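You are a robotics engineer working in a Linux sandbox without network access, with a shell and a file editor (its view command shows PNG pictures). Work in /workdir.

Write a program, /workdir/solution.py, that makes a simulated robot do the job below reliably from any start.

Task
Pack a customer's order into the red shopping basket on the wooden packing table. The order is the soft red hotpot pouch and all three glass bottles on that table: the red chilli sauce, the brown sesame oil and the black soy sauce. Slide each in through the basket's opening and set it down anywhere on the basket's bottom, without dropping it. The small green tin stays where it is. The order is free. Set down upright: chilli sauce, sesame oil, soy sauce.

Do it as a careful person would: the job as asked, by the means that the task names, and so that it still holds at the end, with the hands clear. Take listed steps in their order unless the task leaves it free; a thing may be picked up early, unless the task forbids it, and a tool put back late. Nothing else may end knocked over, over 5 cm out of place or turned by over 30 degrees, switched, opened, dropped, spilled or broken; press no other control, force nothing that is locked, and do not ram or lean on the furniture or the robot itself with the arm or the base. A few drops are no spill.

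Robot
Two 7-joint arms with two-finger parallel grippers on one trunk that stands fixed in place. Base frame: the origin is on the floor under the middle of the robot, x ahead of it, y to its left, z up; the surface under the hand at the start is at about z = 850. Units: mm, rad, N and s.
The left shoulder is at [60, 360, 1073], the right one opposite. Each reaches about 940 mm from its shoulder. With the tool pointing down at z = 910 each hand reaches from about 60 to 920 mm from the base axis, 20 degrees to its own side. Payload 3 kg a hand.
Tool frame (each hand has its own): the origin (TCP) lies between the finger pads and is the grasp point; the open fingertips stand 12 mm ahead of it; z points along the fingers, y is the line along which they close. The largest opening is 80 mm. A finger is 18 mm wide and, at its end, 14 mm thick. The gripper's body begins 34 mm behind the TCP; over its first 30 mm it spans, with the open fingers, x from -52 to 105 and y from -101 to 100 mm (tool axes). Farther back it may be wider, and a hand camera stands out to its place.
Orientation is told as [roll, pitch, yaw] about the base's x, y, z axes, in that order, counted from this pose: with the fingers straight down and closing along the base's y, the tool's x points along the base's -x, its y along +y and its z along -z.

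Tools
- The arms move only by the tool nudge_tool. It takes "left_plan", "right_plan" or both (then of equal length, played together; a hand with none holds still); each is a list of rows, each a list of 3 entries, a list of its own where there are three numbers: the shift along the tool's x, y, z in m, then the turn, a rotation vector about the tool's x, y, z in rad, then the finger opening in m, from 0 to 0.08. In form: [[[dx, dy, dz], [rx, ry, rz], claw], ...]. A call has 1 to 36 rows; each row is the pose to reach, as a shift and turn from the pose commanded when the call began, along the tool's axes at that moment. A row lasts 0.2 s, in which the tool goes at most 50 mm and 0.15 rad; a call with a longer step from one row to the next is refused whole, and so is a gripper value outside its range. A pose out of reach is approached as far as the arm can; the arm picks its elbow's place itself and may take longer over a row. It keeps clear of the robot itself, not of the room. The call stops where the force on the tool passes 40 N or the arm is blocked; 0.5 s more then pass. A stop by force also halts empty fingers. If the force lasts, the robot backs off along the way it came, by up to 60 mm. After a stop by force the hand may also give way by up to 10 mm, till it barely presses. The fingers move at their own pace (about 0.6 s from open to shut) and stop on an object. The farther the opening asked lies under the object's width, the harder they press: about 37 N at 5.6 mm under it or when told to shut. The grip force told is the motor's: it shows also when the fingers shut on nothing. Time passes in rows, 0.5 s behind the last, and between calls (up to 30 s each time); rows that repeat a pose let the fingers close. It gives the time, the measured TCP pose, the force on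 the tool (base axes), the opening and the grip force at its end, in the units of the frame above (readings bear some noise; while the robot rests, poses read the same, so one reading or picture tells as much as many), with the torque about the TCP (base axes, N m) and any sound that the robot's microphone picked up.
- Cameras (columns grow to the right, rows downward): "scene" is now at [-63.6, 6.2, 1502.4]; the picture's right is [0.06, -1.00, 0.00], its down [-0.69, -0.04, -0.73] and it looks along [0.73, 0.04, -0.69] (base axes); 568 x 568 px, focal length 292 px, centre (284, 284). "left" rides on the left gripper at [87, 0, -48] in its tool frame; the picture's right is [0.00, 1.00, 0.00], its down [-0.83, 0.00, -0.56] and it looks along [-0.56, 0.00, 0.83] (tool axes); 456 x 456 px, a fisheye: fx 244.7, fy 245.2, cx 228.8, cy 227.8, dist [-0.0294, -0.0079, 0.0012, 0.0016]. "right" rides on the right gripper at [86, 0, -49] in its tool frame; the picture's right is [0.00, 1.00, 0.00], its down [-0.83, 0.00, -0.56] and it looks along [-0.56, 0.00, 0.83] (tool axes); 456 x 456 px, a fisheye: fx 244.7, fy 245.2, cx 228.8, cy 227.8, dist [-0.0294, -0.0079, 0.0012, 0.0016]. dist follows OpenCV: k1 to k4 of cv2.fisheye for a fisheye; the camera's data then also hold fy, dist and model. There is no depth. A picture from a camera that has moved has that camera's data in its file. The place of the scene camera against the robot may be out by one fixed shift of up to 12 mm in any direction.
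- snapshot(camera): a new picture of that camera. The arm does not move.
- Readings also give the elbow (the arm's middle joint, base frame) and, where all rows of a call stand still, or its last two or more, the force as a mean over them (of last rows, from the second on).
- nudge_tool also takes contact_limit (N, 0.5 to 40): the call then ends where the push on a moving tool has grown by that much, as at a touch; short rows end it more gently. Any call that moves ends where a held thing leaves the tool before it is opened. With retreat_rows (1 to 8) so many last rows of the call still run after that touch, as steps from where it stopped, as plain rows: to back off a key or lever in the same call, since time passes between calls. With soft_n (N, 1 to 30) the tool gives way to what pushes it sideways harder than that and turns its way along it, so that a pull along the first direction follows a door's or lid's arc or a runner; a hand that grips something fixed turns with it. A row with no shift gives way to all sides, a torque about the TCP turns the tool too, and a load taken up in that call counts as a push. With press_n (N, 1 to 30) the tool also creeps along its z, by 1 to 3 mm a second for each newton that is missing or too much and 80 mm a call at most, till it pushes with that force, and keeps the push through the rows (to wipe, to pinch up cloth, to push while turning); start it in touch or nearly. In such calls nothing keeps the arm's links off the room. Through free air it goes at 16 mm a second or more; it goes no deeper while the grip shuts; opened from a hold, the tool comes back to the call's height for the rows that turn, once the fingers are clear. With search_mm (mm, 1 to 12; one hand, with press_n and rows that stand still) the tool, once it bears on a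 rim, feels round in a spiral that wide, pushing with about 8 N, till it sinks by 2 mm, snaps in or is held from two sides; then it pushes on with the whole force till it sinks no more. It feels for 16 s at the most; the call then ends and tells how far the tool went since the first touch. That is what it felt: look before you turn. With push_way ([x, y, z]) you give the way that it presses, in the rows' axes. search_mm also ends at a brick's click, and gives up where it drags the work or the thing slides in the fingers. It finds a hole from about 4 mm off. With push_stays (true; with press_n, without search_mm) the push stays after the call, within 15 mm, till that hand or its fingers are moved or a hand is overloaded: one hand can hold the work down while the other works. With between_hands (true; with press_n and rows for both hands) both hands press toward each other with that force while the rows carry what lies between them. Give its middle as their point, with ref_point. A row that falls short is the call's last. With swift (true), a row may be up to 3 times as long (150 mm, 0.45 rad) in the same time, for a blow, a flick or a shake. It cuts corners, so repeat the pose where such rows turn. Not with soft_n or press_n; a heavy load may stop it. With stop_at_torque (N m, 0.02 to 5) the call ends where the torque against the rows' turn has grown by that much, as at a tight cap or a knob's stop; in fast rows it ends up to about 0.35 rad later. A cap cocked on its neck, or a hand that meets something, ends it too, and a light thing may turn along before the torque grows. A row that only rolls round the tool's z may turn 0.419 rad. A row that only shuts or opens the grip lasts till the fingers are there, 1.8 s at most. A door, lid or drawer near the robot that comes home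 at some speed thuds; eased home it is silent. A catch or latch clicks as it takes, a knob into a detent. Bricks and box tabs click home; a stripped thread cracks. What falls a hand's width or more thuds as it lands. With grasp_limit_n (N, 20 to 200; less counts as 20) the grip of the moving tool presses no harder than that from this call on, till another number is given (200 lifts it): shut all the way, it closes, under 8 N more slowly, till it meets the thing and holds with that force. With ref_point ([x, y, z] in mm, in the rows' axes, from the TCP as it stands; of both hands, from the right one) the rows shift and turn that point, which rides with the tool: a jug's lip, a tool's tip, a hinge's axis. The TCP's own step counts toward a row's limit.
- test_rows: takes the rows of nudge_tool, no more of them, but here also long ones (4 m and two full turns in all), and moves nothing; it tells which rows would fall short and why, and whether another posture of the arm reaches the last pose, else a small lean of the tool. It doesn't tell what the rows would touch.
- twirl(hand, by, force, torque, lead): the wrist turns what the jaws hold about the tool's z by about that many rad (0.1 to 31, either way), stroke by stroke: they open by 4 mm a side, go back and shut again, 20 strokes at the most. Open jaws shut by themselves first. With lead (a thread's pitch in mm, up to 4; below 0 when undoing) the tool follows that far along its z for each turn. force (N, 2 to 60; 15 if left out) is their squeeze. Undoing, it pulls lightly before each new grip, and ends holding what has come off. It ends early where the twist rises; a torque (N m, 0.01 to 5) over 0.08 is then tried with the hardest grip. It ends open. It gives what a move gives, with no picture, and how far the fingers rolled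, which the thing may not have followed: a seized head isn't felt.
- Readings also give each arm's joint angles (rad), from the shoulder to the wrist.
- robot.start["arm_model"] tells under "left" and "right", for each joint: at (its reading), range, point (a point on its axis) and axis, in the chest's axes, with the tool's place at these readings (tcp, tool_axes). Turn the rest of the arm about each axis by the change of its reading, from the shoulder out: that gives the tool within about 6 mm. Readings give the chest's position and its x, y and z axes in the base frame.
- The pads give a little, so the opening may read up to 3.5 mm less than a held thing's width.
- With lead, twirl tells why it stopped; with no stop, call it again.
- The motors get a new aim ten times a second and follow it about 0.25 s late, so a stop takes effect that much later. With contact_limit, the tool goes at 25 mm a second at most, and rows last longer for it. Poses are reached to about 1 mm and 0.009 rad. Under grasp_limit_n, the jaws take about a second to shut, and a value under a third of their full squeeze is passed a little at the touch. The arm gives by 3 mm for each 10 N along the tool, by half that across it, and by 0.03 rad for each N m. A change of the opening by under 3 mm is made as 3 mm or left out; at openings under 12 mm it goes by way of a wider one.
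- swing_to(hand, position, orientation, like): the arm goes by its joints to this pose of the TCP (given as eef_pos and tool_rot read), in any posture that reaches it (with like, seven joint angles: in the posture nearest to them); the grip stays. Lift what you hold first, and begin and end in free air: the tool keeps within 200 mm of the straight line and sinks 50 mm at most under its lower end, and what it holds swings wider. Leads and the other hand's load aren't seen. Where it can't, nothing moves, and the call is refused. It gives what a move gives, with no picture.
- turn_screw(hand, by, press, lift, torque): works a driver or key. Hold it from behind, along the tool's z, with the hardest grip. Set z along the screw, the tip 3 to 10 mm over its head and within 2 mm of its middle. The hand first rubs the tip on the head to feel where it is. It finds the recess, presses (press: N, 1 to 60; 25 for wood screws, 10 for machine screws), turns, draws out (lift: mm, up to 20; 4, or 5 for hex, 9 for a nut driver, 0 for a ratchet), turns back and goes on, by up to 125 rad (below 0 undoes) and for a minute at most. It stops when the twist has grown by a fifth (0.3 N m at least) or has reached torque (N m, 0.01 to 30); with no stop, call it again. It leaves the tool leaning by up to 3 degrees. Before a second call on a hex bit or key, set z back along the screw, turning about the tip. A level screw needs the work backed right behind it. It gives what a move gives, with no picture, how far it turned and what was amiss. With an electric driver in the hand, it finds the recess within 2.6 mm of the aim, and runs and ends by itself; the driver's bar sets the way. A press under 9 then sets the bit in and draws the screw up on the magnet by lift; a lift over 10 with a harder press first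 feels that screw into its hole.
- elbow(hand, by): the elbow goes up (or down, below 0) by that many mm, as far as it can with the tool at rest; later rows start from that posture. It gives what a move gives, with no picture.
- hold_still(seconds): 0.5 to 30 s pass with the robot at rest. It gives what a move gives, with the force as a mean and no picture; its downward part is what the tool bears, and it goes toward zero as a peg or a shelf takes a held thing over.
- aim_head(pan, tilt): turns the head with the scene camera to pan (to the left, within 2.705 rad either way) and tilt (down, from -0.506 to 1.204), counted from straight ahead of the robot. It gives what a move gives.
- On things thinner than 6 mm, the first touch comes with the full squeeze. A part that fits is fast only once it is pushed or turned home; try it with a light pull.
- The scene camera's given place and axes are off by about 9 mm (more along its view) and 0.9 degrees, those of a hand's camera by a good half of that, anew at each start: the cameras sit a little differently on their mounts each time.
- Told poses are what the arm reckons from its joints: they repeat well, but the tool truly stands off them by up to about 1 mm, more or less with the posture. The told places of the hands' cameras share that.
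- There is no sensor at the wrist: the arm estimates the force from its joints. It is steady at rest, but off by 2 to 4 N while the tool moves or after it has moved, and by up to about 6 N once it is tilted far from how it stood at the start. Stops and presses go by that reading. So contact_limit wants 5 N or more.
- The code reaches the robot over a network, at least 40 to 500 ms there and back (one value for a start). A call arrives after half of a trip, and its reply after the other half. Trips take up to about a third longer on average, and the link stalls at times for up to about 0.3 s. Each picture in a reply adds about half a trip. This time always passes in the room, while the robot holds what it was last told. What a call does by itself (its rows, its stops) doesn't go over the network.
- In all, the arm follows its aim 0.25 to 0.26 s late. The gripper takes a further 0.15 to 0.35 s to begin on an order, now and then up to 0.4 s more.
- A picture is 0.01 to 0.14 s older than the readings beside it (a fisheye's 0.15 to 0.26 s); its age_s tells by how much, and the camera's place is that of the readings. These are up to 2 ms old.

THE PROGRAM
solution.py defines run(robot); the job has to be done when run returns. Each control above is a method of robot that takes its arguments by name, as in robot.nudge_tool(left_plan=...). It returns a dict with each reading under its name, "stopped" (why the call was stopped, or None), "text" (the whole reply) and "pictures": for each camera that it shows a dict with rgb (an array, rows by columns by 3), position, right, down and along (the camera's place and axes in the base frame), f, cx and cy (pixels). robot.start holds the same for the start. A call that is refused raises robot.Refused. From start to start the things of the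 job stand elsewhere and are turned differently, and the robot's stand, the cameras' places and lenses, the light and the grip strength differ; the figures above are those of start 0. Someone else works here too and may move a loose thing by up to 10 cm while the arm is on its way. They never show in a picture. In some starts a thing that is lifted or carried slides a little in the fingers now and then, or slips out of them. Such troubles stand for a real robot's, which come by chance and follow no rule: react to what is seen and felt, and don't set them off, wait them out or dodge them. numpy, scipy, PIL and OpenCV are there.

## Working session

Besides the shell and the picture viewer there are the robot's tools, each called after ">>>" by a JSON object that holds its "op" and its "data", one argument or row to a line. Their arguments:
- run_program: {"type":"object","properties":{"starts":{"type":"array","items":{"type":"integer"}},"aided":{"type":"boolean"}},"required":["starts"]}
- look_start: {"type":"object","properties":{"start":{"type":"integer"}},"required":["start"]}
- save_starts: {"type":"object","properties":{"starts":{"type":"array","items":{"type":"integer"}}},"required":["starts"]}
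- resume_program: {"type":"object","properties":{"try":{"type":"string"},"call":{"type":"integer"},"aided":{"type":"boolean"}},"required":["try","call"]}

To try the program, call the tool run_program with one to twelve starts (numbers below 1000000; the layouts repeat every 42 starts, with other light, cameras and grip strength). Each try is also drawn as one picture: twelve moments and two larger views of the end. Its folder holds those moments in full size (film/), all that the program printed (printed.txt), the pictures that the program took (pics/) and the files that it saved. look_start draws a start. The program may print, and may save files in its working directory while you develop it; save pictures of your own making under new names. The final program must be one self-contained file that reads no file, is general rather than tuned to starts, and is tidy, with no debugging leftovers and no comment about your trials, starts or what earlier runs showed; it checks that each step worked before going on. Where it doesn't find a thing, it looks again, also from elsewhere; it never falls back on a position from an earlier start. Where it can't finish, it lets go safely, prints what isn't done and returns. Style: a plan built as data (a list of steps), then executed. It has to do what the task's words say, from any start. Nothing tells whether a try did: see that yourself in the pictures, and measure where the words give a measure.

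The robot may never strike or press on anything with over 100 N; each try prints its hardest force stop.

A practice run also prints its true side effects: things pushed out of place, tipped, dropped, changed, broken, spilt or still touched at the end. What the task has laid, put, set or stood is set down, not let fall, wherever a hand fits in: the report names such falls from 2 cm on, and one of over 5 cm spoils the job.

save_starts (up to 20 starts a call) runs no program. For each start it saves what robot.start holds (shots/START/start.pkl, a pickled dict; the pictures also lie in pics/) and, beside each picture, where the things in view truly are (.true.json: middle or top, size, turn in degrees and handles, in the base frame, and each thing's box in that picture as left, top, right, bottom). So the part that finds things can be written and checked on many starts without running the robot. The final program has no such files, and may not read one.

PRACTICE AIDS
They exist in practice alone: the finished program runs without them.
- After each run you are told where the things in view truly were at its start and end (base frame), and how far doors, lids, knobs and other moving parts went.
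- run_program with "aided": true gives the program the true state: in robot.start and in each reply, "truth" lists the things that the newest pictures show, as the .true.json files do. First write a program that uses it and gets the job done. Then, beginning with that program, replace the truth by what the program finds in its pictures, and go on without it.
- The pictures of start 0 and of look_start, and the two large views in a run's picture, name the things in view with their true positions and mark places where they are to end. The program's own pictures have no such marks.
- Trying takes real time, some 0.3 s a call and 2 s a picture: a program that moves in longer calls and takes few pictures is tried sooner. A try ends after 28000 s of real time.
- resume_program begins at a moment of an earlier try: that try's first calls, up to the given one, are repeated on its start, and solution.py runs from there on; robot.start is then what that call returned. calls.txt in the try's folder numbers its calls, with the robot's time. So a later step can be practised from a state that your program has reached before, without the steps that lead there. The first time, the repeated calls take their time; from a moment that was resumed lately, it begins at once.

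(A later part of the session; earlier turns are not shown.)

```bash
cd /workdir && sed -n 420,860p solution.py
```

```text
    """Correct the cameras' mounts so that rays to the same mark meet, and their casts by the table's wood."""
    cameras = list(dict.fromkeys(view.camera for view in views))
    found, pairs = [marks(view) for view in views], []
    for i, j in itertools.combinations(range(len(views)), 2):
        matches = [(a.queryIdx, a.trainIdx) for a, b in cv2.BFMatcher().knnMatch(found[i][1], found[j][1], 2)
                   if a.distance < 0.75 * b.distance]
        if matches:
            first, second = np.transpose(matches)
            pairs.append((i, j, found[i][0][first], found[j][0][second]))

    def misses(values):
        for camera, mount in zip(cameras, values.reshape(-1, 6)):
            camera.mount = mount * CAMERA_SPREAD
        frames, angles = [view.frame() for view in views], []
        for i, j, first, second in pairs:
            base, first, second = frames[j][0] - frames[i][0], first @ frames[i][1].T, second @ frames[j][1].T
            across = np.cross(base, first), np.cross(base, second)
            angles.append(np.sum(across[0] * second, axis=1) / np.linalg.norm(np.hstack(across), axis=1))
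        return np.concatenate(angles)

    values = np.zeros(6 * len(cameras))
    for gate in (0.04, 0.012, 0.005, 0.004):
        kept = np.abs(misses(values)) < gate
        values = least_squares(lambda v: np.r_[misses(v)[kept] * 3 / gate, 0.5 * v], values, loss="soft_l1").x
    table = sheet((720, 250), (220, 400), 10, TABLE_Z)
    for camera, mount in zip(cameras, values.reshape(-1, 6)):
        camera.mount, offsets = mount * CAMERA_SPREAD, []
        for view in views:
            if view.camera is camera:
                rgb, free = view.sample(table)
                offsets.append(np.transpose(view.tones(rgb[free > 0])[:2]) - WOOD)
        offsets = np.concatenate(offsets)
        camera.cast = camera.cast + np.median(offsets[(np.abs(offsets) < (0.28, 0.42)).all(axis=1)], axis=0)


# ------------------------------------------------------------------ finding things

def ramp(values, low, high):
    return np.clip((values - low) / (high - low), 0, 1)


def likeness(colour, a, b, light):
    """How much the tones look like that colour, from 0 to 1."""
    hue, chroma = np.degrees(np.arctan2(b, a)), np.hypot(a, b)
    if colour == "red":
        return np.maximum(ramp(hue, 42, 30) * ramp(a, 0.3, 0.5), ramp(a, 0.55, 0.8))
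    if colour == "yellow":
        return ramp(hue, 57, 64) * ramp(hue, 105, 92) * ramp(chroma, 0.15, 0.3)
    if colour == "grey":
        return ramp(chroma, 0.25, 0.12) * ramp(light, 4.0, 4.4)
    return ramp(a, 0.02, 0.18)


def rounded(half_length, half_width, radius):
    """Points on a rounded rectangle, as complex numbers, and the squares of their normals."""
    bends = np.exp(2j * np.pi * (np.arange(257) + 0.5) / 256)
    corners = (half_length - radius) * np.sign(bends.real) + 1j * (half_width - radius) * np.sign(bends.imag)
    corners = corners + radius * bends
    run = np.r_[0, np.cumsum(np.abs(np.diff(corners)))]
    points = np.interp(np.arange(0, run[-1], 0.5), run, corners)
    return points, -np.exp(2j * np.angle(np.roll(points, -1) - np.roll(points, 1)))


@dataclass(frozen=True, eq=False)
class Top:
    """What a thing looks like from above: edges along its top's outline, and a colour somewhat lower down."""
    outline: np.ndarray
    edges: np.ndarray       # the squared normal at each point of the outline, times its weight
    colour: str
    fill: np.ndarray        # points that have the colour
    depth: float            # of those points under the top
    period: float = 0.0     # the turn after which it looks the same again; 0 if it is round

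    @property
    def size(self):
        return np.abs(np.r_[self.outline, self.fill]).max() + 1

    def layers(self, views, points):
        """What the views agree on at a level sheet of points: edge directions, the colour, and being in view."""
        step, total = points[0, 1, 1] - points[0, 0, 1], 0
        for view in views:
            (rgb, free), (lower, free_lower) = view.sample(points), view.sample(points - (0, 0, self.depth))
            tones = cv2.GaussianBlur(np.dstack(view.tones(rgb)) * np.float32([1, 0.5, 0.6]), (0, 0), 0.8)
            along, across = np.gradient(tones, axis=(0, 1))
            strength = (along ** 2 + across ** 2).sum(axis=2) + np.float32(FAINT_EDGE * step) ** 2
            layers = [(along ** 2 - across ** 2).sum(axis=2) / strength, 2 * (along * across).sum(axis=2) / strength,
                      likeness(self.colour, *view.tones(lower)), np.ones_like(strength)]
            total = total + (free & free_lower) * np.array(layers)
        return total / (total[3] + np.float32(0.04 * len(views)))

    def scores(self, layers, step, yaw):
        """How well the top, turned by yaw, fits the layers at each place, from 0 to 1."""
        size, turn = int(np.ceil(self.size / step)), np.exp(1j * yaw)

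        def mean(layer, points, weights=1.0):
            stencil = np.zeros((2 * size + 1, 2 * size + 1), np.float32)
            cells = points * turn / step + (size + 0.5) * (1 + 1j)
            np.add.at(stencil, (cells.real.astype(int), cells.imag.astype(int)), weights / len(points))
            return cv2.matchTemplate(layers[layer], stencil, cv2.TM_CCORR)

        edges, seen = self.edges * turn ** 2, np.maximum(mean(3, self.outline), 0.6)
        fit = mean(0, self.outline, edges.real) + mean(1, self.outline, edges.imag)
        return fit / seen * ramp(mean(2, self.fill) / seen, 0.2, 0.75)


def disc_top(radius, colour, depth):
    outline, edges = rounded(radius, radius, radius)
    return Top(outline, edges, colour, np.outer((0.3, 0.55, 0.8), outline).ravel(), depth)


def pouch_top():
    """The sealed edge, which bows towards the pouch's back. Like edges beside or beyond it count against it."""
    along, beyond = np.arange(-75, 75.1, 0.5), np.arange(3, 22, 0.5)
    seal = along + 1j * (10 - along ** 2 / 1100)
    parts = (seal, seal + 13j, seal - 13j, seal[0] - beyond, seal[-1] + beyond)
    edges = np.repeat((-1, 0.4, 0.4, 0.8, 0.8), [len(part) for part in parts])
    return Top(np.concatenate(parts), edges * len(edges) / len(seal), "red", 0.85 * along + 4j, 75, 2 * np.pi)


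def basket_top():
    """The band of the rim. Like edges beside it count against it."""
    parts = [np.array(rounded(*(RIM_HALF - inset), 44 - inset)) * [[1], [weight]]
             for inset, weight in ((-10, -1.4), (-1, 1.4), (3, 1.4), (7, 1.4), (11, 1.4), (15, 1.4), (24, -1.4))]
    return Top(*np.hstack(parts), "red", rounded(*(RIM_HALF - 24), 25)[0], 0, np.pi)


RED_CAP, BASKET_TOP = disc_top(15.5, "red", 6), basket_top()
TOPS = {"chilli sauce": RED_CAP, "soy sauce": RED_CAP, "pouch": pouch_top(),
        "sesame oil": disc_top(15.5, "yellow", 6), "tin": disc_top(31, "grey", 0)}
FOUND = 0.34                # the least score of a match that is believed
FOUND_CAP = 0.25            # the same for a cap over the table, where little else looks like one
CERTAIN = 0.42              # the same for a match that contradicts what has been done
FAINT_EDGE = 0.03           # change of tone per mm
CHAMFER = 3.0               # the edges of a top show this far under its highest point


def match(views, top, level, centre, reach, step, yaws, allowed=None):
    """The best fit of a top near a centre: its score, its x and y, and its yaw."""
    places = sheet(centre, reach, step, level - CHAMFER)
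    border = (np.ceil(np.divide(reach, step)) + np.ceil(top.size / step) - 0.5) * step
    layers = top.layers(views, sheet(centre, border, step, level - CHAMFER))
    mask, best = allowed(places) if allowed else 1, (-1.0, centre, 0.0)
    for yaw in yaws:
        scores = top.scores(layers, step, yaw) * mask
        if scores.max() > best[0]:
            best = scores.max(), places.reshape(-1, 3)[scores.argmax(), :2], yaw
    return best


def locate(views, top, level, centre, reach, allowed=None, yaw=0.0, turn=None):
    """A coarse match at all yaws within turn of yaw, and then a fine one."""
    step = 1 + np.sqrt(top.size) / 5 if np.max(reach) > 50 else 1.5
    turn = top.period / 2 if turn is None else min(turn, top.period / 2)
    yaws = yaw + np.arange(-turn, turn + 1e-6, 1.6 * step / top.size)
    _, centre, yaw = match(views, top, level, centre, reach, step, yaws, allowed)
    yaws = yaw + np.arange(-5, 6) / top.size if top.period else [0.0]
    return match(views, top, level, centre, 2 * step + 2, 1.0, yaws, allowed)


def sight(views, thing, reach, turn):
    """The thing as the views show it near its place, or None. A match counts the less the farther off it is."""
    score, xy, yaw = locate(views, TOPS[thing.name], thing.foot + thing.kind.height, thing.xy, reach,
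                            lambda places: np.exp(-np.sum(((places[..., :2] - thing.xy) / 50) ** 2, axis=-1)),
                            thing.yaw, turn)
    return replace(thing, x=xy[0], y=xy[1], yaw=yaw) if score > FOUND else None


def in_sight(view, scene, thing, loaded):
    """Whether nothing hides the thing's top from the camera. A load hides the picture's middle columns."""
    outline = TOPS[thing.name].outline[::20]
    points = np.c_[outline.real, outline.imag, np.zeros(len(outline))] + (*thing.xy, thing.foot + thing.kind.height)
    if loaded and np.abs(view.pixels(points)[:, 0] - view.centre[0]).min() < 62:
        return False
    rays = points + np.linspace(0, 0.9, 30)[:, None, None] * (view.frame()[0] - points)
    return view.sample(points[None])[1].all() and scene.without(thing.name).clearance(rays, np.zeros(1)).min() > 0


def mean_likeness(views, points, colour):
    """For each row of a sheet of points, how much it looks like that colour in the views."""
    total, count = 0, 1
    for view in views:
        rgb, free = view.sample(points)
        total, count = total + (free * likeness(colour, *view.tones(rgb))).sum(axis=1), count + free.sum(axis=1)
    return total / count


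def find_basket(views, back):
    score, xy, yaw = locate(views, BASKET_TOP, RIM_Z, (back - TABLE_DEPTH / 2, 0), (200, 550))
    return Basket(*xy, half_turn(yaw)) if score > FOUND else None


def searches(name, packed):
    """Where to look for a thing, first where it was last known: whether in the basket, and the least score there."""
    if name not in BOTTLES:
        return [(False, CERTAIN if packed else FOUND)]
    return [(True, FOUND), (False, FOUND_CAP)] if packed else [(False, FOUND_CAP), (True, FOUND)]


def find_thing(views, scene, name, packed, least):
    """Search the table or, if packed, the basket for a thing, but not where the scene has other things."""
    def allowed(places):
        inside = -scene.basket.outside(places, RIM_HALF)
        free = [other.distance(places * (1, 1, 0) + (0, 0, TABLE_Z + 100)) > 10 for other in scene.things]
        return np.all(free + [inside > 22 if packed else inside < -8], axis=0)

    if packed:
        level, centre, reach = FLOOR_Z, (scene.basket.x, scene.basket.y), 220
    else:
        level, centre, reach = TABLE_Z, (scene.back - TABLE_DEPTH / 2, 150), (TABLE_DEPTH / 2, 680)
    score, xy, yaw = locate(views, TOPS[name], level + KINDS[name].height, centre, reach, allowed)
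    return Thing(name, *xy, yaw, packed) if score > least else None


def name_sauces(views, bottles):
    """Of the bottles with red caps, the chilli sauce has the red neck label and the soy sauce the yellow one."""
    def redness(bottle):
        label = sheet(bottle.xy, 4, 4, bottle.foot + 155)
        return np.mean(mean_likeness(views, label, "red") - mean_likeness(views, label, "yellow"))

    bottles = sorted(bottles, key=redness)
    only_chilli = len(bottles) == 1 and redness(bottles[0]) > 0.1
    return [replace(bottle, name=name) for bottle, name in zip(bottles, ("soy sauce", "chilli sauce")[only_chilli:])]


def perceive(views, earlier=None):
    """The scene that the views show, with the things that stand upright in it, or None without the basket.

    A packed pouch is hard to tell from the red basket. Unless it shows on the table, it is taken to stay where it was.
    """
    strip = sheet((1030, 400), (250, 300), 2, TABLE_Z)
    back = strip[ndimage.gaussian_filter1d(mean_likeness(views, strip, "wood"), 2, order=1).argmin(), 0, 0]
    scene = Scene(back, find_basket(views, back), ())
    if scene.basket is None:
        return None
    packed = [thing.name for thing in earlier.things if thing.packed] if earlier else []
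    if "pouch" in packed:
        scene = scene.having(earlier.basket.shift(earlier.get("pouch"), scene.basket))
    for name in TOPS:
        for in_basket, least in searches(name, name in packed):
            thing = find_thing(views, scene, name, in_basket, least)
            if thing:
                scene = scene.having(thing)
                break
    sauces = [thing for thing in scene.things if TOPS[thing.name] is RED_CAP]
    return scene.without("chilli sauce").without("soy sauce").having(*name_sauces(views, sauces))


# ------------------------------------------------------------------ planning

LEANS = np.radians([5, 20, 28, 36, 44, 51, 57, 63])
HEADINGS = np.radians([0, 15, -15, 30, -30, 48, -48])
ROLLS = np.radians([0, 18, 33, 46])
STEEP_ROLL = np.radians(56)
HOVER = 16.0                # a thing is lifted this far before it moves sideways
FAR = 890.0                 # a thing this far from the shoulder calls for a stretched arm
TRIP_COST = 2.0
SHORT_COST = 1.0            # of gripping a thing short of its middle
SETBACK_COST = 15.0         # of trying again where a hand has found its way barred
HOPELESS = 60.0             # the cost of leaving a thing unpacked
BOTTLE_SLOTS = [(u, v) for u in (-120, -40, 40, 120) for v in (-56, 56)]
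POUCH_SLOTS = ([(u, 0, np.pi / 2) for u in (-112, 112)] + [(u, v, 0) for u in (-80, 80) for v in (-47, 47)]
               + [(s * 92, 0, a * np.pi / 4) for s in (-1, 1) for a in (-1, 1)])


@dataclass(frozen=True)
class Trip:
    """One step of the plan: a hand takes a thing and sets it down as goal."""
    hand: str
    thing: Thing
    goal: Thing
    way_out: np.ndarray     # vias from the grip on the thing up to carrying height
    way_in: np.ndarray      # the same from the grip on the goal

    def grip(self, seen):
        """The pose that grips the thing where it has last been seen."""
        return shifted(self.way_out[0], *(seen.grip_point - self.thing.grip_point))

    @property
    def outcome(self):
        """The goal, as it stands under the hand and is turned by it."""
        x, y, _, heading = self.way_in[0, :4]
        return replace(self.goal, x=x, y=y, yaw=self.thing.yaw + heading - self.way_out[0, 3])


def risk(margin):
    """The cost of passing something with this much room."""
    return 10 * np.exp(np.clip(-margin / 4, -20, 20))


def lifted(pose, load):
    return shifted(pose, dz=HOVER + load.sag)


def backed_off(pose):
    """The pose from which the open hand looks at a thing, clear of its top."""
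    pose = pose.copy()
    pose[..., :2] -= 40 * attitude(pose)[..., :2, 2]
    pose[..., 2] = CLEAR_Z
    return pose


def grips(arm, thing):
    """Poses that grip a thing, the cost of each, and how far short of its middle they grip it.

    The pouch's soft top lets the hand roll aside.
    """
    bearing = arm.bearing(thing.x, thing.y)
    if thing.name == "pouch":
        askew = half_turn(thing.yaw - bearing)
        turns = [turn for turn in (askew, askew - np.pi * np.sign(askew)) if abs(turn) < 2.3]
        angles = [(turn, lean, -np.sign(turn) * roll) for turn in turns for lean in LEANS for roll in ROLLS
                  if np.cos(lean) * np.cos(roll) > 0.5]
        weights = (0.1, 3.0, 4.0)
    else:
        angles, weights = [(turn, lean, 0) for turn in HEADINGS for lean in LEANS[1:]], (0.2, 0.7, 0)
    far = not thing.packed and arm.distance(thing.grip_point) > FAR
    shorts = np.repeat((0, thing.kind.short)[:2 if far else 1], len(angles))
    angles = np.resize(angles, (len(shorts), 3))
    poses = np.c_[np.zeros_like(angles), angles] + (*thing.grip_point, bearing, 0, 0)
    poses[:, :2] -= shorts[:, None] * np.c_[np.cos(poses[:, 3]), np.sin(poses[:, 3])]
    return poses, (angles - (0, 0.5, 0)) ** 2 @ weights + SHORT_COST * (shorts > 0), shorts


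def ways_up(shelf, pose, load):
    """Paths from a grip out from under the shelf and up to carrying height.

    A soft load hangs straight down, so a hand that is turned across may roll further to pass the shelf's edge.
    """
    across = load.sag and abs(np.sin(pose[3])) > 0.6
    ways = []
    for roll in (pose[5], -np.sign(np.sin(pose[3])) * STEEP_ROLL)[:2 if across else 1]:
        rolled = np.r_[pose[:5], roll]
        centres, radii = hand_spheres(rolled, load)
        overhang = (centres[:, 0] + radii)[centres[:, 2] > pose[2] - 20].max() - shelf
        if load.sag:
            overhang = max(overhang, pose[0] + load.half_lengths[-1] * abs(np.cos(pose[3])) - shelf - 10)
        backs = {max(overhang + room, 0) for room in (7, 22)}
        shifts = {(-back, aside * back, rise if back or roll != pose[5] else 0)
                  for back in backs for aside in (0, 0.5, -0.5, 1.2, -1.2) for rise in (0, 90)}
        ways += [[pose, lifted(pose, load), shifted(lifted(rolled, load), dx, dy, dz),
                  shifted(rolled, dx, dy, CARRY_Z - pose[2])] for dx, dy, dz in sorted(shifts)]
    return ways


class Visits:
    """The ways in which one arm can fetch a thing from a place or bring it there, with their costs."""

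    def __init__(self, arm, furniture, thing):
        poses, costs, shorts = grips(arm, thing)
        joints = arm.posture(poses)
        margins, (open_hand, open_radii) = arm.margins(furniture, joints, np.stack([poses, backed_off(poses)], axis=1))
        margins = margins.min(axis=1)
        ways = [(k, way) for k in np.flatnonzero(margins > 0)
                for way in ways_up(furniture.shelf, poses[k], thing.kind)]
        self.kind, self.costs, self.hindrance = thing.kind, np.zeros(0), lru_cache(None)(self.hindrance)
        if not ways:
            return
        index, ways = map(np.array, zip(*ways))
        loaded, (full_hand, full_radii) = arm.margins(furniture, joints[index], subdivide(ways, 35, 0.15), thing.kind)
        margins = np.minimum(margins[index], loaded.min(axis=1))
        good = margins > -4
        costs = risk(margins) + costs[index] + 3 * (ways[:, -1, 5] - ways[:, 0, 5]) ** 2
        self.ways, self.costs, self.short = ways[good], costs[good], shorts[index][good] > 0
        self.leans = np.abs(self.ways[:, 0, 4, None] - LEANS).argmin(axis=1)
        swept = []
        for centres, radii in ((full_hand[good], full_radii), (open_hand[index][good], open_radii)):
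            low = np.nonzero(centres[..., 2] - radii < CLEAR_Z)
            swept.append((low[0], centres[low], radii[low[2]]))
        self.owners, self.centres, self.radii = map(np.concatenate, zip(*swept))

    def hindrance(self, other):
        """What another thing adds to the cost of each way. The soft pouch strays more and is given more room."""
        near = np.abs(self.centres[:, :2] - other.xy).max(axis=1) < 160
        margins = np.full(len(self.costs), 80.0)
        np.minimum.at(margins, self.owners[near], other.distance(self.centres[near]) - self.radii[near])
        return risk(margins) + (0.3 if self.kind.sag or other.kind.sag else 0.05) * risk(margins / 4)

    def cheapest(self, others, centred):
        """For each lean the least cost among the other things, and the number of that way."""
        table = np.full((len(LEANS), len(self.costs) + 1), np.inf)
        if len(self.costs):
            costs = self.costs + sum(map(self.hindrance, others))
            table[self.leans, np.arange(len(costs))] = np.where(self.short & centred, np.inf, costs)
        return table.min(axis=1), table.argmin(axis=1)


class Planner:
    """Finds the order, the hands and the places that pack the things with the least risk."""

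    def __init__(self, arms, scene, setbacks=()):
        self.arms, self.furniture, self.setbacks = arms, replace(scene, things=()), setbacks
        self.visits, self.plan = lru_cache(None)(self.visits), lru_cache(None)(self.plan)

    def visits(self, hand, thing):
        if thing.name == "soy sauce":
            return self.visits(hand, replace(thing, name="chilli sauce"))
        return Visits(self.arms[hand], self.furniture, thing)

    def trip(self, thing, goal, others):
        """The cheapest trip from thing to goal among the other things, and its cost.

        A thing that goes into the basket has to be gripped at its middle.
        """
        best = np.inf, None
        for hand in SIDES:
            setbacks = sum(hand == barred and spot.name == thing.name and np.linalg.norm(spot.xy - end.xy) < 20
                           for barred, spot in self.setbacks for end in (thing, goal))
            pick, place = self.visits(hand, thing), self.visits(hand, goal)
            pick_costs, pick_ways = pick.cheapest(others, centred=goal.packed)
            place_costs, place_ways = place.cheapest(others, centred=True)
            costs = TRIP_COST + SETBACK_COST * setbacks + pick_costs + place_costs
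            lean = costs.argmin()
            if costs[lean] < best[0]:
                best = costs[lean], Trip(hand, thing, goal, pick.ways[pick_ways[lean]], place.ways[place_ways[lean]])
        return best

    def slots(self, name, others):
        """The free places for a thing in the basket."""
        basket = self.furniture.basket
        places = POUCH_SLOTS if name == "pouch" else [(u, v, 0) for u, v in BOTTLE_SLOTS]
        slots = [Thing(name, *basket.place(u, v), basket.yaw + turn, True) for u, v, turn in places]
        return [slot for slot in slots if all(gap(slot, other) > 6 for other in others)]

    def spots(self, name, others):
        """Free places on the table, in front of the shelf, where one hand can leave a thing for the other."""
        spots = [Thing(name, self.furniture.shelf - back, y) for back in (130, 240) for y in (-30, 70, 170, 270)]
        return [spot for spot in spots if all(gap(spot, other) > 35 for other in others + (self.furniture.basket,))]

    def routes(self, thing, others):
        """For each slot the cheapest list of trips that brings the thing there, with its cost."""
        stages = sorted(((*self.trip(thing, spot, others), spot) for spot in self.spots(thing.name, others)),
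                        key=lambda stage: stage[0] + 0.002 * stage[2].y)[:3]
        for slot in self.slots(thing.name, others):
            cost, trip = self.trip(thing, slot, others)
            best = cost, [trip]
            for first_cost, first, spot in stages:
                if first_cost + TRIP_COST < best[0]:
                    cost, trip = self.trip(spot, slot, others)
                    if first_cost + cost < best[0]:
                        best = first_cost + cost, [first, trip]
            yield best
```

```bash
cd /workdir && sed -n 860,1311p solution.py
```

```text
            yield best

    def plan(self, scene):
        """The cheapest list of trips that packs what is waiting, with its cost."""
        best = HOPELESS * len(scene.waiting), []
        for thing in scene.waiting:
            for cost, trips in self.routes(thing, scene.without(thing.name).things):
                if cost < min(best[0], HOPELESS):
                    rest_cost, rest = self.plan(scene.having(trips[-1].goal))
                    if cost + rest_cost < best[0]:
                        best = cost + rest_cost, trips + rest
        return best


@lru_cache(None)
def gap(thing, other):
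    """The room between a standing thing and another body."""
    centres, radii = hand_spheres(np.r_[thing.grip_point, thing.yaw, 0, 0], thing.kind)
    count = len(body_spheres(thing.kind))
    room = (other.distance(centres[-count:]) - radii[-count:]).min()
    return -room if isinstance(other, Basket) and other.outside(thing.xy, RIM_HALF) < 0 else room


def room_along(arm, scene, joints, vias, load=None):
    """The least margin on a path."""
    return arm.margins(scene, joints, subdivide(np.array([vias]), 22, 0.1), load)[0].min()


def roomiest(arm, scene, joints, vias, load=None):
    """Shift the inner vias of a path until it has the most room."""
    random, vias = np.random.default_rng(0), np.array(vias)
    inner, lowest = np.arange(1, len(vias) - 1), min(vias[0, 2], vias[-1, 2])
    scale = np.array([1, 1, 1, 0.005, 0 if load else 0.004, 0])
    for spread in (40, 30, 20, 20, 12, 12, 8, 5):
        paths = np.tile(vias, (1 + 10 * len(inner), 1, 1))
        shifts = spread * scale * random.normal(size=(len(paths) - 1, 6)) * (random.random((len(paths) - 1, 6)) < 0.6)
        paths[np.arange(1, len(paths)), np.repeat(inner, 10)] += shifts
        paths[..., 2] = np.maximum(paths[..., 2], lowest)
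        margins, _ = arm.margins(scene, joints, subdivide(paths, 22, 0.1), load)
        legs = np.diff(paths, axis=1) * (1, 1, 1, 150, 150, 150)
        costs = (risk(margins) + 0.2 * risk(margins / 3)).sum(axis=1) + 0.002 * np.linalg.norm(legs, axis=2).sum(axis=1)
        vias = paths[costs.argmin()]
    return vias


def way_home(hand, shelf, pose):
    """A first guess at vias that lead the empty hand from a pose out from under the shelf and home."""
    centres, radii = hand_spheres(pose)
    knee = shifted(pose, dx=min(shelf - 25 - (centres[:, 0] + radii).max(), 0))
    top = np.r_[knee[:2], max(knee[2], 1290), knee[3:]]
    return np.array([pose, knee, top, shifted((top + home(hand)) / 2, dx=-20), home(hand)])


# ------------------------------------------------------------------ moving

class Surprise(Exception):
    """The room is not as the plan assumed."""


class Barred(Surprise):
    """The hand has met something, or would have."""


class Hand:
    """One arm of the robot: its last readings, the pose that it was last told and the way that it came."""

    def __init__(self, robot, name):
        self.robot, self.name, self.reply = robot, name, robot.start
        self.arm = Arm(name, robot.start["arm_model"][name], np.array(robot.start["chest position"]))
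        self.camera, self.opening, self.load = Camera(), OPENING, None
        self.pose, self.trail = self.measured(), []

    def reading(self, key):
        return np.array(self.reply[f"{self.name}_{key}"], float)

    def measured(self):
        axes = Rotation.from_euler("xyz", self.reading("tool_rot")).as_matrix() @ FINGERS_DOWN
        return np.r_[self.reading("eef_pos"), np.arctan2(axes[0, 1], -axes[1, 1]),
                     np.arctan2(axes[2, 0], -axes[2, 2]), np.arcsin(-axes[2, 1])]

    @property
    def joints(self):
        return self.reading("joint angles")

    def holds(self, kind):
        return kind.held_gap[0] < self.reading("finger_gap") < kind.held_gap[1] and self.reading("grasp_force") > 11

    def send(self, poses, **options):
        """Play poses as rows. Tells why the call was stopped, or None."""
        axes = attitude(self.pose)
        shifts = (poses[:, :3] - self.pose[:3]) @ axes / 1000
        turns = Rotation.from_matrix(axes.T @ attitude(poses)).as_rotvec()
        rows = [[shift.tolist(), turn.tolist(), self.opening / 1000] for shift, turn in zip(shifts, turns)]
        self.reply = self.robot.nudge_tool(**{f"{self.name}_plan": rows}, **options)
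        self.pose, stopped = poses[-1], self.reply["stopped"]
        if stopped or np.linalg.norm(self.reading("eef_pos") - self.pose[:3]) > 8:
            measured = self.measured()
            measured[3] += 2 * np.pi * np.round((self.pose[3] - measured[3]) / (2 * np.pi))
            self.pose, stopped = measured, stopped or "it fell short of its aim"
        if self.load:
            self.check_load(stopped)
        return stopped

    def check_load(self, stopped):
        if "left the tool" in str(stopped) or self.reading("finger_gap") < self.load.kind.held_gap[0] - 12:
            name, self.load = self.load.name, None
            raise Surprise(f"the {name} slipped out of the fingers")

    def move(self, vias, pace=30.0, **options):
        """Go through the vias, easing in and out of each leg. pace is the mean length of a row."""
        for via in vias:
            first, leg = self.pose, via - self.pose
            length = max(np.linalg.norm(leg[:3]), 340 * np.abs(leg[3:]).sum())
            if length < 0.5:
                continue
            count = int(max(length / pace + 1, np.sqrt(length) * (1.0 if self.load else 0.4), 2))
            poses = first + leg * (1 - np.cos(np.linspace(0, np.pi, count + 1)[1:, None])) / 2
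            self.trail.append(first)
            for part in np.array_split(poses, (count + 35) // 36):
                stopped = self.send(part, **options)
                if stopped:
                    raise Barred(f"the {self.name} arm was stopped: {stopped}")

    def set_fingers(self, opening):
        self.opening = opening
        self.send(np.tile(self.pose, (5, 1)))

    def lower(self, height):
        """Lower the load until something bears it. Tells how far above that height of the hand this was."""
        for _ in range(3):
            first, last = self.pose, np.r_[self.pose[:2], height - 8, self.pose[3:]]
            rows = min(int(abs(first[2] - last[2]) / 3) + 1, 36)
            self.send(np.linspace(first, last, rows + 1)[1:], contact_limit=5)
            if self.pose[2] < height + 3 + self.load.kind.sag or self.pose[2] > first[2] - 3:
                break
        return self.pose[2] - height

    def release(self):
        """Open the fingers and back off."""
        self.load = None
        self.set_fingers(OPENING)
        if self.pose[2] < CLEAR_Z:
            self.move([backed_off(self.pose)], 12)

    def swing_home(self):
        """Take up the home posture, from free air in front of the shelf."""
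        if np.abs(self.joints - self.arm.home_joints).max() > 0.15:
            pose = home(self.name)
            orientation = Rotation.from_matrix(attitude(pose) @ FINGERS_DOWN.T).as_euler("xyz")
            self.reply = self.robot.swing_to(hand=self.name, position=pose[:3].tolist(),
                                             orientation=orientation.tolist(), like=self.arm.home_joints.tolist())
            self.pose = pose
            if self.reply["stopped"]:
                self.pose = self.measured()
                raise Barred(f"the {self.name} arm was stopped: {self.reply['stopped']}")

    def look(self):
        return View(self.camera, self.robot.snapshot(camera=self.name)["pictures"][self.name])

    def look_from_the_sides(self, scene):
        """Pictures of what is under the hand from its left and its right, as far as there is room."""
        here, views = self.pose, []
        for side in (1, -1):
            shifts = np.array([(-back + 1j * side * aside) * np.exp(1j * here[3])
                               for aside in (75, 50) for back in (50, 10, 90)])
            poses = np.array([shifted(here, shift.real, shift.imag, rise) for shift in shifts for rise in (50, 15)])
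            paths = subdivide(np.stack([np.broadcast_to(here, poses.shape), poses], axis=1), 20, 1)
            roomy = self.arm.margins(scene, self.joints, paths)[0][:, 1:].min(axis=1) > 10
            if roomy.any():
                self.move([poses[roomy.argmax()]])
                views.append(self.look())
                self.move([here])
        return views


# ------------------------------------------------------------------ the job

ROUNDS = 10                 # surveys at the most
# Poses of the left hand (x, y, z, heading and lean in degrees) for a survey, and for a second look.
TOURS = (((610, 440, 1280, 15, 52), (400, 400, 1372, 0, 25), (460, 240, 1372, 10, 30),
          (610, 130, 1270, -15, 52), (560, -40, 1372, -30, 33), (400, 110, 1372, 0, 25)),
         ((590, 560, 1330, 15, 42), (420, 540, 1330, 10, 25), (570, 300, 1250, 0, 50),
          (420, 280, 1300, 0, 25), (440, 80, 1300, -20, 40), (580, -10, 1260, 0, 52)))
ACTIONS = ("approach", "find_route", "take", "carry", "set_down", "withdraw")


@dataclass(frozen=True)
class Step:
    action: str             # the method of Packer that does the step and checks it
    trip: Trip


class Packer:
    """Surveys the table, makes the plan and executes its steps."""

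    def __init__(self, robot):
        self.hands = {name: Hand(robot, name) for name in SIDES}
        self.troubles = (Surprise, robot.Refused)
        self.scene = self.planner = self.route = None
        self.unseen, self.setbacks, self.doubts = set(), [], Counter()

    def pack(self):
        """Work until a survey shows nothing more that can be packed."""
        for _ in range(ROUNDS):
            try:
                self.survey()
                plan = self.make_plan()
                if not plan:
                    return
                self.execute(plan)
            except self.troubles as trouble:
                print(f"Looking again: {trouble}.")
                if not all([self.recover(hand) for hand in self.hands.values()]):
                    return

    def make_plan(self):
        _, trips = self.planner.plan(self.scene)
        out('PLAN', [(t.hand[0], t.thing.name[:3], t.goal.xy.round()) for t in trips])
        return [Step(action, trip) for trip in trips for action in ACTIONS]

    def execute(self, plan):
        """Do the steps. The rest is planned anew when a thing has come to stand off its goal."""
        while plan:
            step, *plan = plan
            trip = step.trip
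            try:
                getattr(self, step.action)(self.hands[trip.hand], trip)
            except Barred:
                self.setbacks.append((trip.hand, trip.thing if step.action in ("approach", "take") else trip.goal))
                raise
            if step.action == "withdraw" and trip.goal not in self.scene.things:
                plan = self.make_plan()

    # -------------------------------------------------------------- looking

    def wake(self):
        """Bring both hands from where they start to their homes. Gives a picture of each on the way."""
        for hand in self.hands.values():
            x, y, _, *angles = hand.pose
            hand.move([np.r_[x - 10, y, 1270, angles], np.r_[480, hand.arm.side * 330, 1330, angles]])
        views = [hand.look() for hand in self.hands.values()]
        for hand in self.hands.values():
            hand.swing_home()
        return views

    def tour(self, stops):
        views = []
        for hand in self.hands.values():
            views.append(hand.look())
            for x, y, z, heading, lean in stops:
                side = hand.arm.side
                hand.move([np.array([x, side * y, z, side * np.radians(heading), np.radians(lean), 0])])
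                views.append(hand.look())
            hand.move([home(hand.name)])
            hand.swing_home()
        return views

    def survey(self):
        """Find the basket and all things anew, with a second tour if one of them is missing."""
        earlier, views = self.scene, [] if self.hands["left"].trail else self.wake()
        for stops in TOURS:
            views += self.tour(stops)
            if earlier is None:
                calibrate(views)
            scene = perceive(views, earlier)
            out('SURVEY', scene)
            if scene and len(scene.things) == len(KINDS):
                break
        if scene is None:
            raise Surprise("the basket is not in sight")
        self.unseen = {name for name in ORDER if not scene.get(name)}
        hidden = [thing for thing in earlier.things if thing.packed and thing.name in self.unseen] if earlier else []
        self.scene = scene.having(*(earlier.basket.shift(thing, scene.basket) for thing in hidden))
        self.planner = Planner({name: hand.arm for name, hand in self.hands.items()}, self.scene, self.setbacks)

    def inspect(self, hand, view, thing, reach, turn):
        """Find a thing from close by. The pouch, and what isn't seen at once, is looked at from the sides too."""
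        seen = None if thing.name == "pouch" else sight([view], thing, reach, turn)
        return seen or sight([view] + hand.look_from_the_sides(self.scene), thing, reach, turn)

    def doubt(self, name, finding="is not seen where it was"):
        """Call for a new survey. What two more surveys have shown is believed over a single picture or reading."""
        self.doubts[name, finding] += 1
        if self.doubts[name, finding] <= 2:
            raise Surprise(f"the {name} {finding}")

    def check_neighbours(self, hand, view, name):
        """See that the rigid things in plain sight near the hand stand where they stood."""
        scene = self.scene.without(name) if hand.load else self.scene
        for other in scene.without(name).without("pouch").things:
            near = np.linalg.norm(other.xy - hand.pose[:2]) < 320
            if near and in_sight(view, scene, other, hand.load) and not sight([view], other, 10, 0):
                self.doubt(other.name)

    def check_basket(self, views):
        """See that the basket stands where it stood, in the last view or, if that is unclear, in all of them."""
        basket = self.scene.basket
        for used in (views[-1:], views):
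            score, xy, yaw = locate(used, BASKET_TOP, RIM_Z, (basket.x, basket.y), 120, yaw=basket.yaw, turn=0.4)
            out('BASKET', score, xy - (basket.x, basket.y), yaw - basket.yaw)
            if score > 0.45:
                break
        if score < 0.25 or np.hypot(*xy - (basket.x, basket.y)) + 150 * abs(yaw - basket.yaw) > 15:
            self.doubt("basket")

    # -------------------------------------------------------------- the steps

    def approach(self, hand, trip):
        """Bring the hand over the thing and see that it and its neighbours stand where they stood."""
        thing = trip.thing
        vias = way_home(hand.name, self.scene.shelf, backed_off(trip.way_out[0]))[::-1]
        vias = roomiest(hand.arm, self.scene, hand.joints, vias)
        out('path margin %.1f' % room_along(hand.arm, self.scene, hand.joints, vias))
        if room_along(hand.arm, self.scene, hand.joints, vias) < 0:
            raise Barred(f"there is no room on the way to the {thing.name}")
        hand.move(vias[1:])
        view = hand.look()
        seen = self.inspect(hand, view, thing, 30, 0.3)
        out('SEEN', trip.thing, seen)
        if seen and np.linalg.norm(seen.xy - thing.xy) < (9 if thing.name in BOTTLES else 22):
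            self.scene = self.scene.having(replace(thing, x=(seen.x + thing.x) / 2, y=(seen.y + thing.y) / 2))
        else:
            self.doubt(thing.name)
        self.check_neighbours(hand, view, thing.name)

    def find_route(self, hand, trip):
        """Settle the whole way of the load before the thing is touched."""
        thing, others = self.scene.get(trip.thing.name), self.scene.without(trip.thing.name)
        middle = (trip.way_out[-1] + trip.way_in[-1]) / 2
        vias = [lifted(trip.grip(thing), thing.kind), *trip.way_out[2:], middle, *trip.way_in[:0:-1]]
        self.route = roomiest(hand.arm, others, hand.joints, vias, thing.kind)
        out('path margin %.1f' % room_along(hand.arm, others, hand.joints, [*self.route, trip.way_in[0]], thing.kind))
        if room_along(hand.arm, others, hand.joints, [*self.route, trip.way_in[0]], thing.kind) < -2:
            raise Barred(f"there is no room to carry the {thing.name}")

    def take(self, hand, trip):
        """Grip the thing and lift it a little."""
        thing, others = self.scene.get(trip.thing.name), self.scene.without(trip.thing.name)
        out('path margin g%.1f' % room_along(hand.arm, others, hand.joints, [hand.pose, trip.grip(thing)]))
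        if room_along(hand.arm, others, hand.joints, [hand.pose, trip.grip(thing)]) < -2:
            raise Barred(f"there is no room to grip the {thing.name}")
        hand.move([trip.grip(thing)], 12, contact_limit=12)
        hand.set_fingers(0)
        if not hand.holds(thing.kind):
            raise Surprise(f"the fingers did not close on the {thing.name}")
        if hand.reading("finger_gap") < EMPTY_GAP:
            self.doubt(thing.name, "is not felt between the fingers")
        hand.load, hand.trail = thing, []
        hand.move(self.route[:1], 6)

    def carry(self, hand, trip):
        """Carry the thing over its goal, see that nothing has been moved there, and bring it down."""
        hand.move(self.route[1:2], 22)
        views = []
        for via in self.route[2:-2]:
            hand.move([via], 22)
            views.append(hand.look())
        if trip.goal.packed:
            self.check_basket(views)
        self.check_neighbours(hand, views[-1], trip.thing.name)
        hand.move(self.route[-2:], 16, contact_limit=15)

    def set_down(self, hand, trip):
        """Lower the thing until it stands, and let go of it."""
        if hand.lower(trip.way_in[0, 2]) > 26 + 2 * trip.goal.kind.sag:
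            raise Barred(f"something lies under the {trip.goal.name}")
        self.scene = self.scene.having(trip.outcome)
        hand.release()

    def withdraw(self, hand, trip):
        """See that the thing stands, note where, and go home. The pouch may also lie in the basket."""
        rigid, seen = trip.goal.name in BOTTLES, self.inspect(hand, hand.look(), trip.outcome, 45, 0.45)
        out('SEEN', trip.outcome, seen)
        if seen:
            on_goal = rigid and np.linalg.norm(seen.xy - trip.goal.xy) < 6
            self.scene = self.scene.having(trip.goal if on_goal else seen)
        elif rigid or not trip.goal.packed:
            raise Surprise(f"the {trip.goal.name} is not seen standing where it was set down")
        self.go_home(hand)

    def go_home(self, hand):
        if self.scene and np.abs(hand.pose - home(hand.name)).max() > 0.01:
            vias = roomiest(hand.arm, self.scene, hand.joints, way_home(hand.name, self.scene.shelf, hand.pose))
            hand.move(vias[1:])
        hand.swing_home()

    # -------------------------------------------------------------- giving up a trip

    def recover(self, hand):
        """Put back what the hand holds and go home. Tells whether the hand got there.

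        A load goes back along the way it came or, if that is barred, straight down.
        """
        way_back = hand.trail[:0:-1]
        for vias in (way_back, [], []):
            try:
                if hand.load:
                    hand.move(vias, 16)
                    hand.lower(hand.load.grip_point[2])
                if hand.pose[2] < CLEAR_Z or not hand.opening:
                    hand.release()
                self.go_home(hand)
                return True
            except self.troubles as trouble:
                print(f"On the way back, {trouble}.")
        return False

    def report(self):
        for name in ORDER:
            thing = self.scene and self.scene.get(name)
            if not (thing and thing.packed):
                print(f"Not done: the {name} is not in the basket" + ("." if thing else ", and it was not found."))
            elif name in self.unseen:
                print(f"Not sure: the {name} was set down in the basket, but is not seen standing there.")


def run(robot):
    packer = Packer(robot)
    packer.pack()
    packer.report()
    out('FINAL', packer.scene)


import pickle, time, traceback
def out(*a): print(*a, file=open('out.txt', 'a'))
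np.set_printoptions(precision=2, suppress=True, linewidth=170)
class Logged:
    def __init__(s, robot): s.r, s.start, s.Refused, s.log, s.truth = robot, robot.start, robot.Refused, [], {}; s.n = 0; s.see(robot.start)
    def see(s, r):
        tr = r.get('truth') or []
        if isinstance(tr, dict): tr = tr.get('things', [])
        for t in tr:
            o = s.truth.get(t['name'])
            if o and 'centre' in t and (np.linalg.norm(np.subtract(o['centre'], t['centre'])) > 1.5 or o.get('tilt') != t.get('tilt')): out('   T', t['name'][:10], t['centre'], t.get('yaw'), 'tilt', t.get('tilt'), t.get('top_z', ''))
            s.truth[t['name']] = t
    def __getattr__(s, name):
        def call(**kw):
            r = getattr(s.r, name)(**kw); s.n += 1
            s.log.append((name, kw, r))
            h = kw.get('hand') or ('left' if 'left_plan' in kw else 'right' if 'right_plan' in kw else None)
            if h and h + '_eef_pos' in r: out(s.n, name[:5], h[0], r[h + '_eef_pos'], 'F', r[h + '_force'], 'gap', r[h + '_finger_gap'], r[h + '_grasp_force'], 'q', np.array(r[h + '_joint angles']), r['clock'], r['stopped'] or '', *[l for l in r['text'].split('\n') if 'short' in l or 'sound' in l or 'heard' in l])
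            else: out(s.n, name, kw)
            s.see(r)
            return r
        return call
    def save(s): pickle.dump((s.start, s.log), open('log.pkl', 'wb'))
_run = run
def run(robot):
    r = Logged(robot)
    try: _run(r)
    except Exception: out(traceback.format_exc()); print(traceback.format_exc()[-600:])
    finally: r.save()
```

```bash
cd /workdir && cat tp.py ds.py ed.py so.py e40.py e42.py e43.py
```

```text
import sys,time,os
os.environ['OMP_NUM_THREADS']=os.environ['OPENBLAS_NUM_THREADS']='1'
from lib import truth,start,pickle
exec(open('src/a_model.py').read()+open('src/c_plan.py').read())
np.set_printoptions(precision=2,suppress=True,linewidth=170)
NAMES={'chilli sauce':'chilli sauce bottle','soy sauce':'soy sauce bottle','sesame oil':'sesame oil bottle','pouch':'hotpot base pouch','tin':'mint tin'}
NEAR={2,8,10,13,14,15,16,18,19,22,23,24}; FAR={6,11}
def scene_of(s):
    th=truth(s); b=th.get('shopping basket',{'centre':[690,0],'yaw':0})
    return Scene(980. if s in NEAR else 1080. if s in FAR else 1030.,Basket(*b['centre'][:2],np.radians(b['yaw'])),tuple(Thing(n,*th[t]['centre'][:2],np.radians(th[t]['yaw']) if n=='pouch' else 0.) for n,t in NAMES.items()))
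st=start(0)
arms={h:Arm(h,st['arm_model'][h],np.array(st['chest position'])) for h in SIDES}
def show(plan): return ' | '.join('%s %s%s l%.0f h%.0f>%.0f r%.0f>%.0f (%.0f,%.0f)'%(t.hand[0].upper(),t.thing.name[:3],'' if t.goal.packed else '*',np.degrees(t.way_out[0,4]),np.degrees(t.way_out[0,3]),np.degrees(t.way_in[0,3]),np.degrees(t.way_out[0,5]),np.degrees(t.way_in[0,5]),t.goal.x,t.goal.y) for t in plan).replace(' r0>0','').replace(' r-0>-0','')
if __name__=='__main__':
  for s in map(int,sys.argv[1:]):
    sc=scene_of(s); t=time.time()
    c,plan=Planner(arms,sc).plan(sc)
    print(s,'cost %.1f'%c,'%.0fs'%(time.time()-t),show(plan),flush=True)
import sys,time,os
os.environ['OMP_NUM_THREADS']=os.environ['OPENBLAS_NUM_THREADS']='1'
from lib import truth,start,pickle,montage,glob,Image,log
exec(open('src/a_model.py').read()+open('src/b_see.py').read())
cv2.setNumThreads(1)
np.set_printoptions(precision=2,suppress=True,linewidth=170)
NAMES={'chilli sauce':'chilli sauce bottle','soy sauce':'soy sauce bottle','sesame oil':'sesame oil bottle','pouch':'hotpot base pouch','tin':'mint tin'}
BACK={5:1030,6:1080,8:980,9:1030,10:980,11:1080,14:980,15:980,16:980,17:1030,0:1030,4:1030,25:1030,26:1030,29:1030}
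def true_scene(s):
    th=truth(s); b=th['shopping basket']
    return Scene(BACK.get(s,1030),Basket(*b['centre'][:2],np.radians(b['yaw'])),tuple(Thing(n,*th[t]['centre'][:2],np.radians(th[t]['yaw']) if n=='pouch' else 0.) for n,t in NAMES.items()))
RUNS=['010_start%d'%s for s in (5,6,8,9,10,11,14,15,16,17)]+['007_start%d'%s for s in (0,4,25,26,29)]
def pics(run):
    st,l=log(run)
    if run.startswith('007'): return [(h,r['pictures'][h]) for t,r in l if t=='snap' for h in r['pictures'] if h!='scene']
    return [(k['camera'],r['pictures'][k['camera']]) for n,k,r in l if n=='snapshot' and k['camera']!='scene']
def cams(run):
    C={h:Camera() for h in SIDES}; f=f'runs/{run}/cal.pkl'
    if not os.path.exists(f):
        P=pics(run); calibrate([View(C[h],p) for h,p in (P if run[:3]=='007' else P[:nviews(run)])]); pickle.dump({h:(c.mount,c.cast) for h,c in C.items()},open(f,'wb'))
    for h,(m,c) in pickle.load(open(f,'rb')).items(): C[h].mount,C[h].cast=m,c
    return C
def nviews(run): return 12 if int(run[:3])<17 else 16
def views(run,sel=None):
    sel=sel or slice(0,nviews(run)); C=cams(run); return [View(C[h],p) for h,p in pics(run)[sel]]
def num(run): return int(run.split('start')[1])
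def paint(M):
    e=np.hypot(M[...,0],M[...,1]); return (np.clip(np.dstack([M[...,2],e,e]),0,1)*255).astype(np.uint8)[::-1,::-1]
if __name__=='__main__':
    old=pickle.load(open('cal.pkl','rb'))
    for run in RUNS:
        C=cams(run); print(run,*[(C[h].mount-old[run][h])*[1e3,1e3,1e3,1,1,1] for h in SIDES],C['left'].cast,C['right'].cast)
def closeups(run):
    """(kind, view, name, truth dict) for the pictures after the survey"""
    st,l=log(run); C=cams(run); th={t['name']:t for t in st.get('truth',[])}; n=0; res=[]; last=None
    for i,(name,kw,r) in enumerate(l):
        for t in r.get('truth') or []: th[t['name']]=t
        if name!='snapshot': last=r; continue
        h=kw['camera']
        if h=='scene': continue
        n+=1
        if n<=12: continue
        p=np.array(last[h+'_eef_pos']); held=last[h+'_finger_gap']<45
        near=min(list(NAMES)[:4],key=lambda k:np.linalg.norm(np.array(th[NAMES[k]]['centre'][:2])-p[:2]))
        res.append((i+1,'held' if held else 'close' if p[2]<1200 else 'home',View(C[h],r['pictures'][h]),near,dict(th)))
    return res
def edit(p,*pairs):
    s=open(p).read()
    for a,b in pairs:
        if isinstance(a,tuple): a=s[s.index(a[0]):s.index(a[1])]
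        assert s.count(a)==1,(p,a,s.count(a))
        s=s.replace(a,b)
    open(p,'w').write(s)
import sys,re
for run in sys.argv[1:]:
    print('==',run, open(f'runs/{run}/printed.txt').read().strip()[:900]); m=[]
    for l in open(f'runs/{run}/out.txt'):
        l=re.sub(r'np\.float\d+\(([^)]*)\)',r'\1',l); l=re.sub(r'(\d\.\d\d)\d+',r'\1',l)
        if l.startswith('path'): m.append(l.split()[-1])
        elif l.startswith('SEEN'):
            T=re.findall(r"name='(...).*?x=([-\d.]+), y=([-\d.]+), yaw=([-\d.e]+), packed=(.)",l)
            m.append('%s%s(%s)'%(T[0][0],'*'*(T[0][4]=='T'),'%+.0f %+.0f'%(float(T[1][1])-float(T[0][1]),float(T[1][2])-float(T[0][2]))+(' %+.2f'%(float(T[1][3])-float(T[0][3])) if T[0][0]=='pou' else '') if len(T)>1 else 'NONE'))
        elif l.startswith('BASKET'): m.append('B'+l.split()[1])
        elif l.startswith('FINAL'): m.append('\n   FINAL '+' '.join('%s%s(%.0f,%.0f)'%(t[0],'*'*(t[4]=='T'),float(t[1]),float(t[2])) for t in re.findall(r"name='(...).*?x=([-\d.]+), y=([-\d.]+), yaw=([-\d.e]+), packed=(.)",l)))
        elif not re.match(r'\d+ |   T|PLAN|SURVEY',l): m.append(l.strip())
    print('  ',*m)
from ds import *
import re
exec(open('src/c_plan.py').read()+open('src/d_act.py').read()+open('src/e_job.py').read())
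def parse(x): return eval(re.sub(r'np\.float\d+\(([^)]*)\)',r'\1',x))
def parts(arm,scene,joints,vias,load):
    poses=subdivide(np.array([vias]),22,.1); m,_=arm.margins(scene,joints,poses,load); Q=arm.follow(joints,poses)[0]; k=m[0].argmin()
    lim=np.minimum(Q-arm.range[:,0],arm.range[:,1]-Q)
    print(' min %.1f at %d/%d'%(m.min(),k,m.shape[1]),poses[0,k],'q',Q[k],'lim',lim[k].argmin()+1,'%.2f'%lim[k].min(),'swing %.2f'%np.abs(np.diff(Q,axis=0)).max(),'clear %.1f'%scene.clearance(*hand_spheres(poses[0,k:k+1],load)).min())
if __name__=='__main__':
  for run,si in (('018_start2123',1),('017_start31345',0),('015_start55',0)):
    st,l=log(run); arms={h:Arm(h,st['arm_model'][h],np.array(st['chest position'])) for h in SIDES}
    sc=parse([x for x in open(f'runs/{run}/out.txt') if x.startswith('SURVEY')][si][7:])
    _,trips=Planner(arms,sc).plan(sc); print(run)
    for t in trips:
        arm=arms[t.hand]; v=way_home(t.hand,sc.shelf,backed_off(t.way_out[0]))[::-1]; v,_=roomiest(arm,sc,arm.home_joints,v); q=arm.follow(arm.home_joints,subdivide(v[None],22,.1))[0,-1]
        vias=[lifted(t.way_out[0],t.thing.kind),*t.way_out[2:],(t.way_out[-1]+t.way_in[-1])/2,*t.way_in[:0:-1]]
        r,m=roomiest(arm,sc.without(t.thing.name),q,vias,t.thing.kind); print(t.hand,t.thing.name,t.goal.xy,round(m,1))
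        if m<5: print(np.array(vias)); parts(arm,sc.without(t.thing.name),q,vias,t.thing.kind); parts(arm,sc.without(t.thing.name),q,r,t.thing.kind)
        sc=sc.having(t.outcome)
from tp import *
def parts(arm,scene,joints,poses,load=None):
    """named margins for poses (S,6)"""
    Q=arm.follow(joints,poses[None])[0]; tcp,_,points,axes=arm.chain(Q); wrist=points[:,4]
    ahead=axes[:,4]*np.sign(np.sum(axes[:,4]*(wrist-points[:,3]),axis=1))[:,None]
    fore=wrist[:,None]-ahead[:,None]*FOREARM_SPHERES[:,:1]-arm.side*axes[:,5,None]*FOREARM_SPHERES[:,1:2]
    lim=np.minimum(Q-arm.range[:,0],arm.range[:,1]-Q)
    return dict(hand=scene.clearance(*hand_spheres(poses,load)).min(),fore=scene.clearance(fore,FOREARM_SPHERES[:,2]+4).min(),lim=100*lim.min(),j=lim.min(axis=0).argmin()+1,elbow=50*(Q[:,3].min()-ELBOW_STRAIGHT),err=np.linalg.norm(tcp-poses[:,:3],axis=1).max()),Q
def fmt(d): return ' '.join('%s %.0f'%kv for kv in d.items())
if __name__=='__main__':
  for s,name,back in ((34,'soy sauce',1080),(40,'pouch',1080)):
    sc=replace(scene_of(s),back=back); t=sc.get(name); fur=replace(sc,things=()); print(s,t,truth(s).get('packing table third bay top drawer'))
    for h in ('left','right'):
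        arm=arms[h]; P,c=grips(arm,t); J=arm.posture(P)
        m=arm.margins(fur,J,np.stack([P,backed_off(P)],1))[0].min(axis=1)
        for k in np.argsort(-m)[:6]:
            d,Q=parts(arm,fur,J[k],np.array([P[k],P[k]])); print(' ',h,np.degrees(P[k,3:]).round(),'%.1f'%m[k],fmt(d),Q[-1])
        print('  ways',len(Visits(arm,fur,t).costs))
from ds import *
from lib import loadpic
import re
out={}
for s in list(range(42))[int(sys.argv[1])::2]:
    f=sorted(g for g in glob.glob('runs/0[12][0-9]_start*/out.txt') if int(g.split('start')[1].split('/')[0])%42==s and g[5:8] not in('016','018') and 'SURVEY Scene' in open(g).read())
    if f:
        sc=eval(re.sub(r'np\.float\d+\(([^)]*)\)',r'\1',[x for x in open(f[-1]) if x.startswith('SURVEY')][0])[7:])
    elif s>=30:
        C={h:Camera() for h in SIDES}; V=[View(C[g[:-4].split('_')[-1]],loadpic(g)) for g in sorted(glob.glob(f'runs/019_start{s}/pics/*.png')) if '/000_' not in g][:16]
        calibrate(V); sc=perceive(V); th=truth(s)
        print(s,sc.back,[int(np.linalg.norm(t.xy-th[NAMES[t.name]]['centre'][:2])) if NAMES[t.name] in th else None for t in sc.things],['%.2f'%locate(V,TOPS[t.name],850+t.kind.height,t.xy,4,yaw=t.yaw,turn=.03)[0] for t in sc.things],flush=True)
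    else: sc=true_scene(s); print(s,'true scene')
    out[s]=re.sub(r'np\.float\d+\(([^)]*)\)',r'\1',repr(sc))
pickle.dump(out,open(f'scenes{sys.argv[1]}.pkl','wb'))
```

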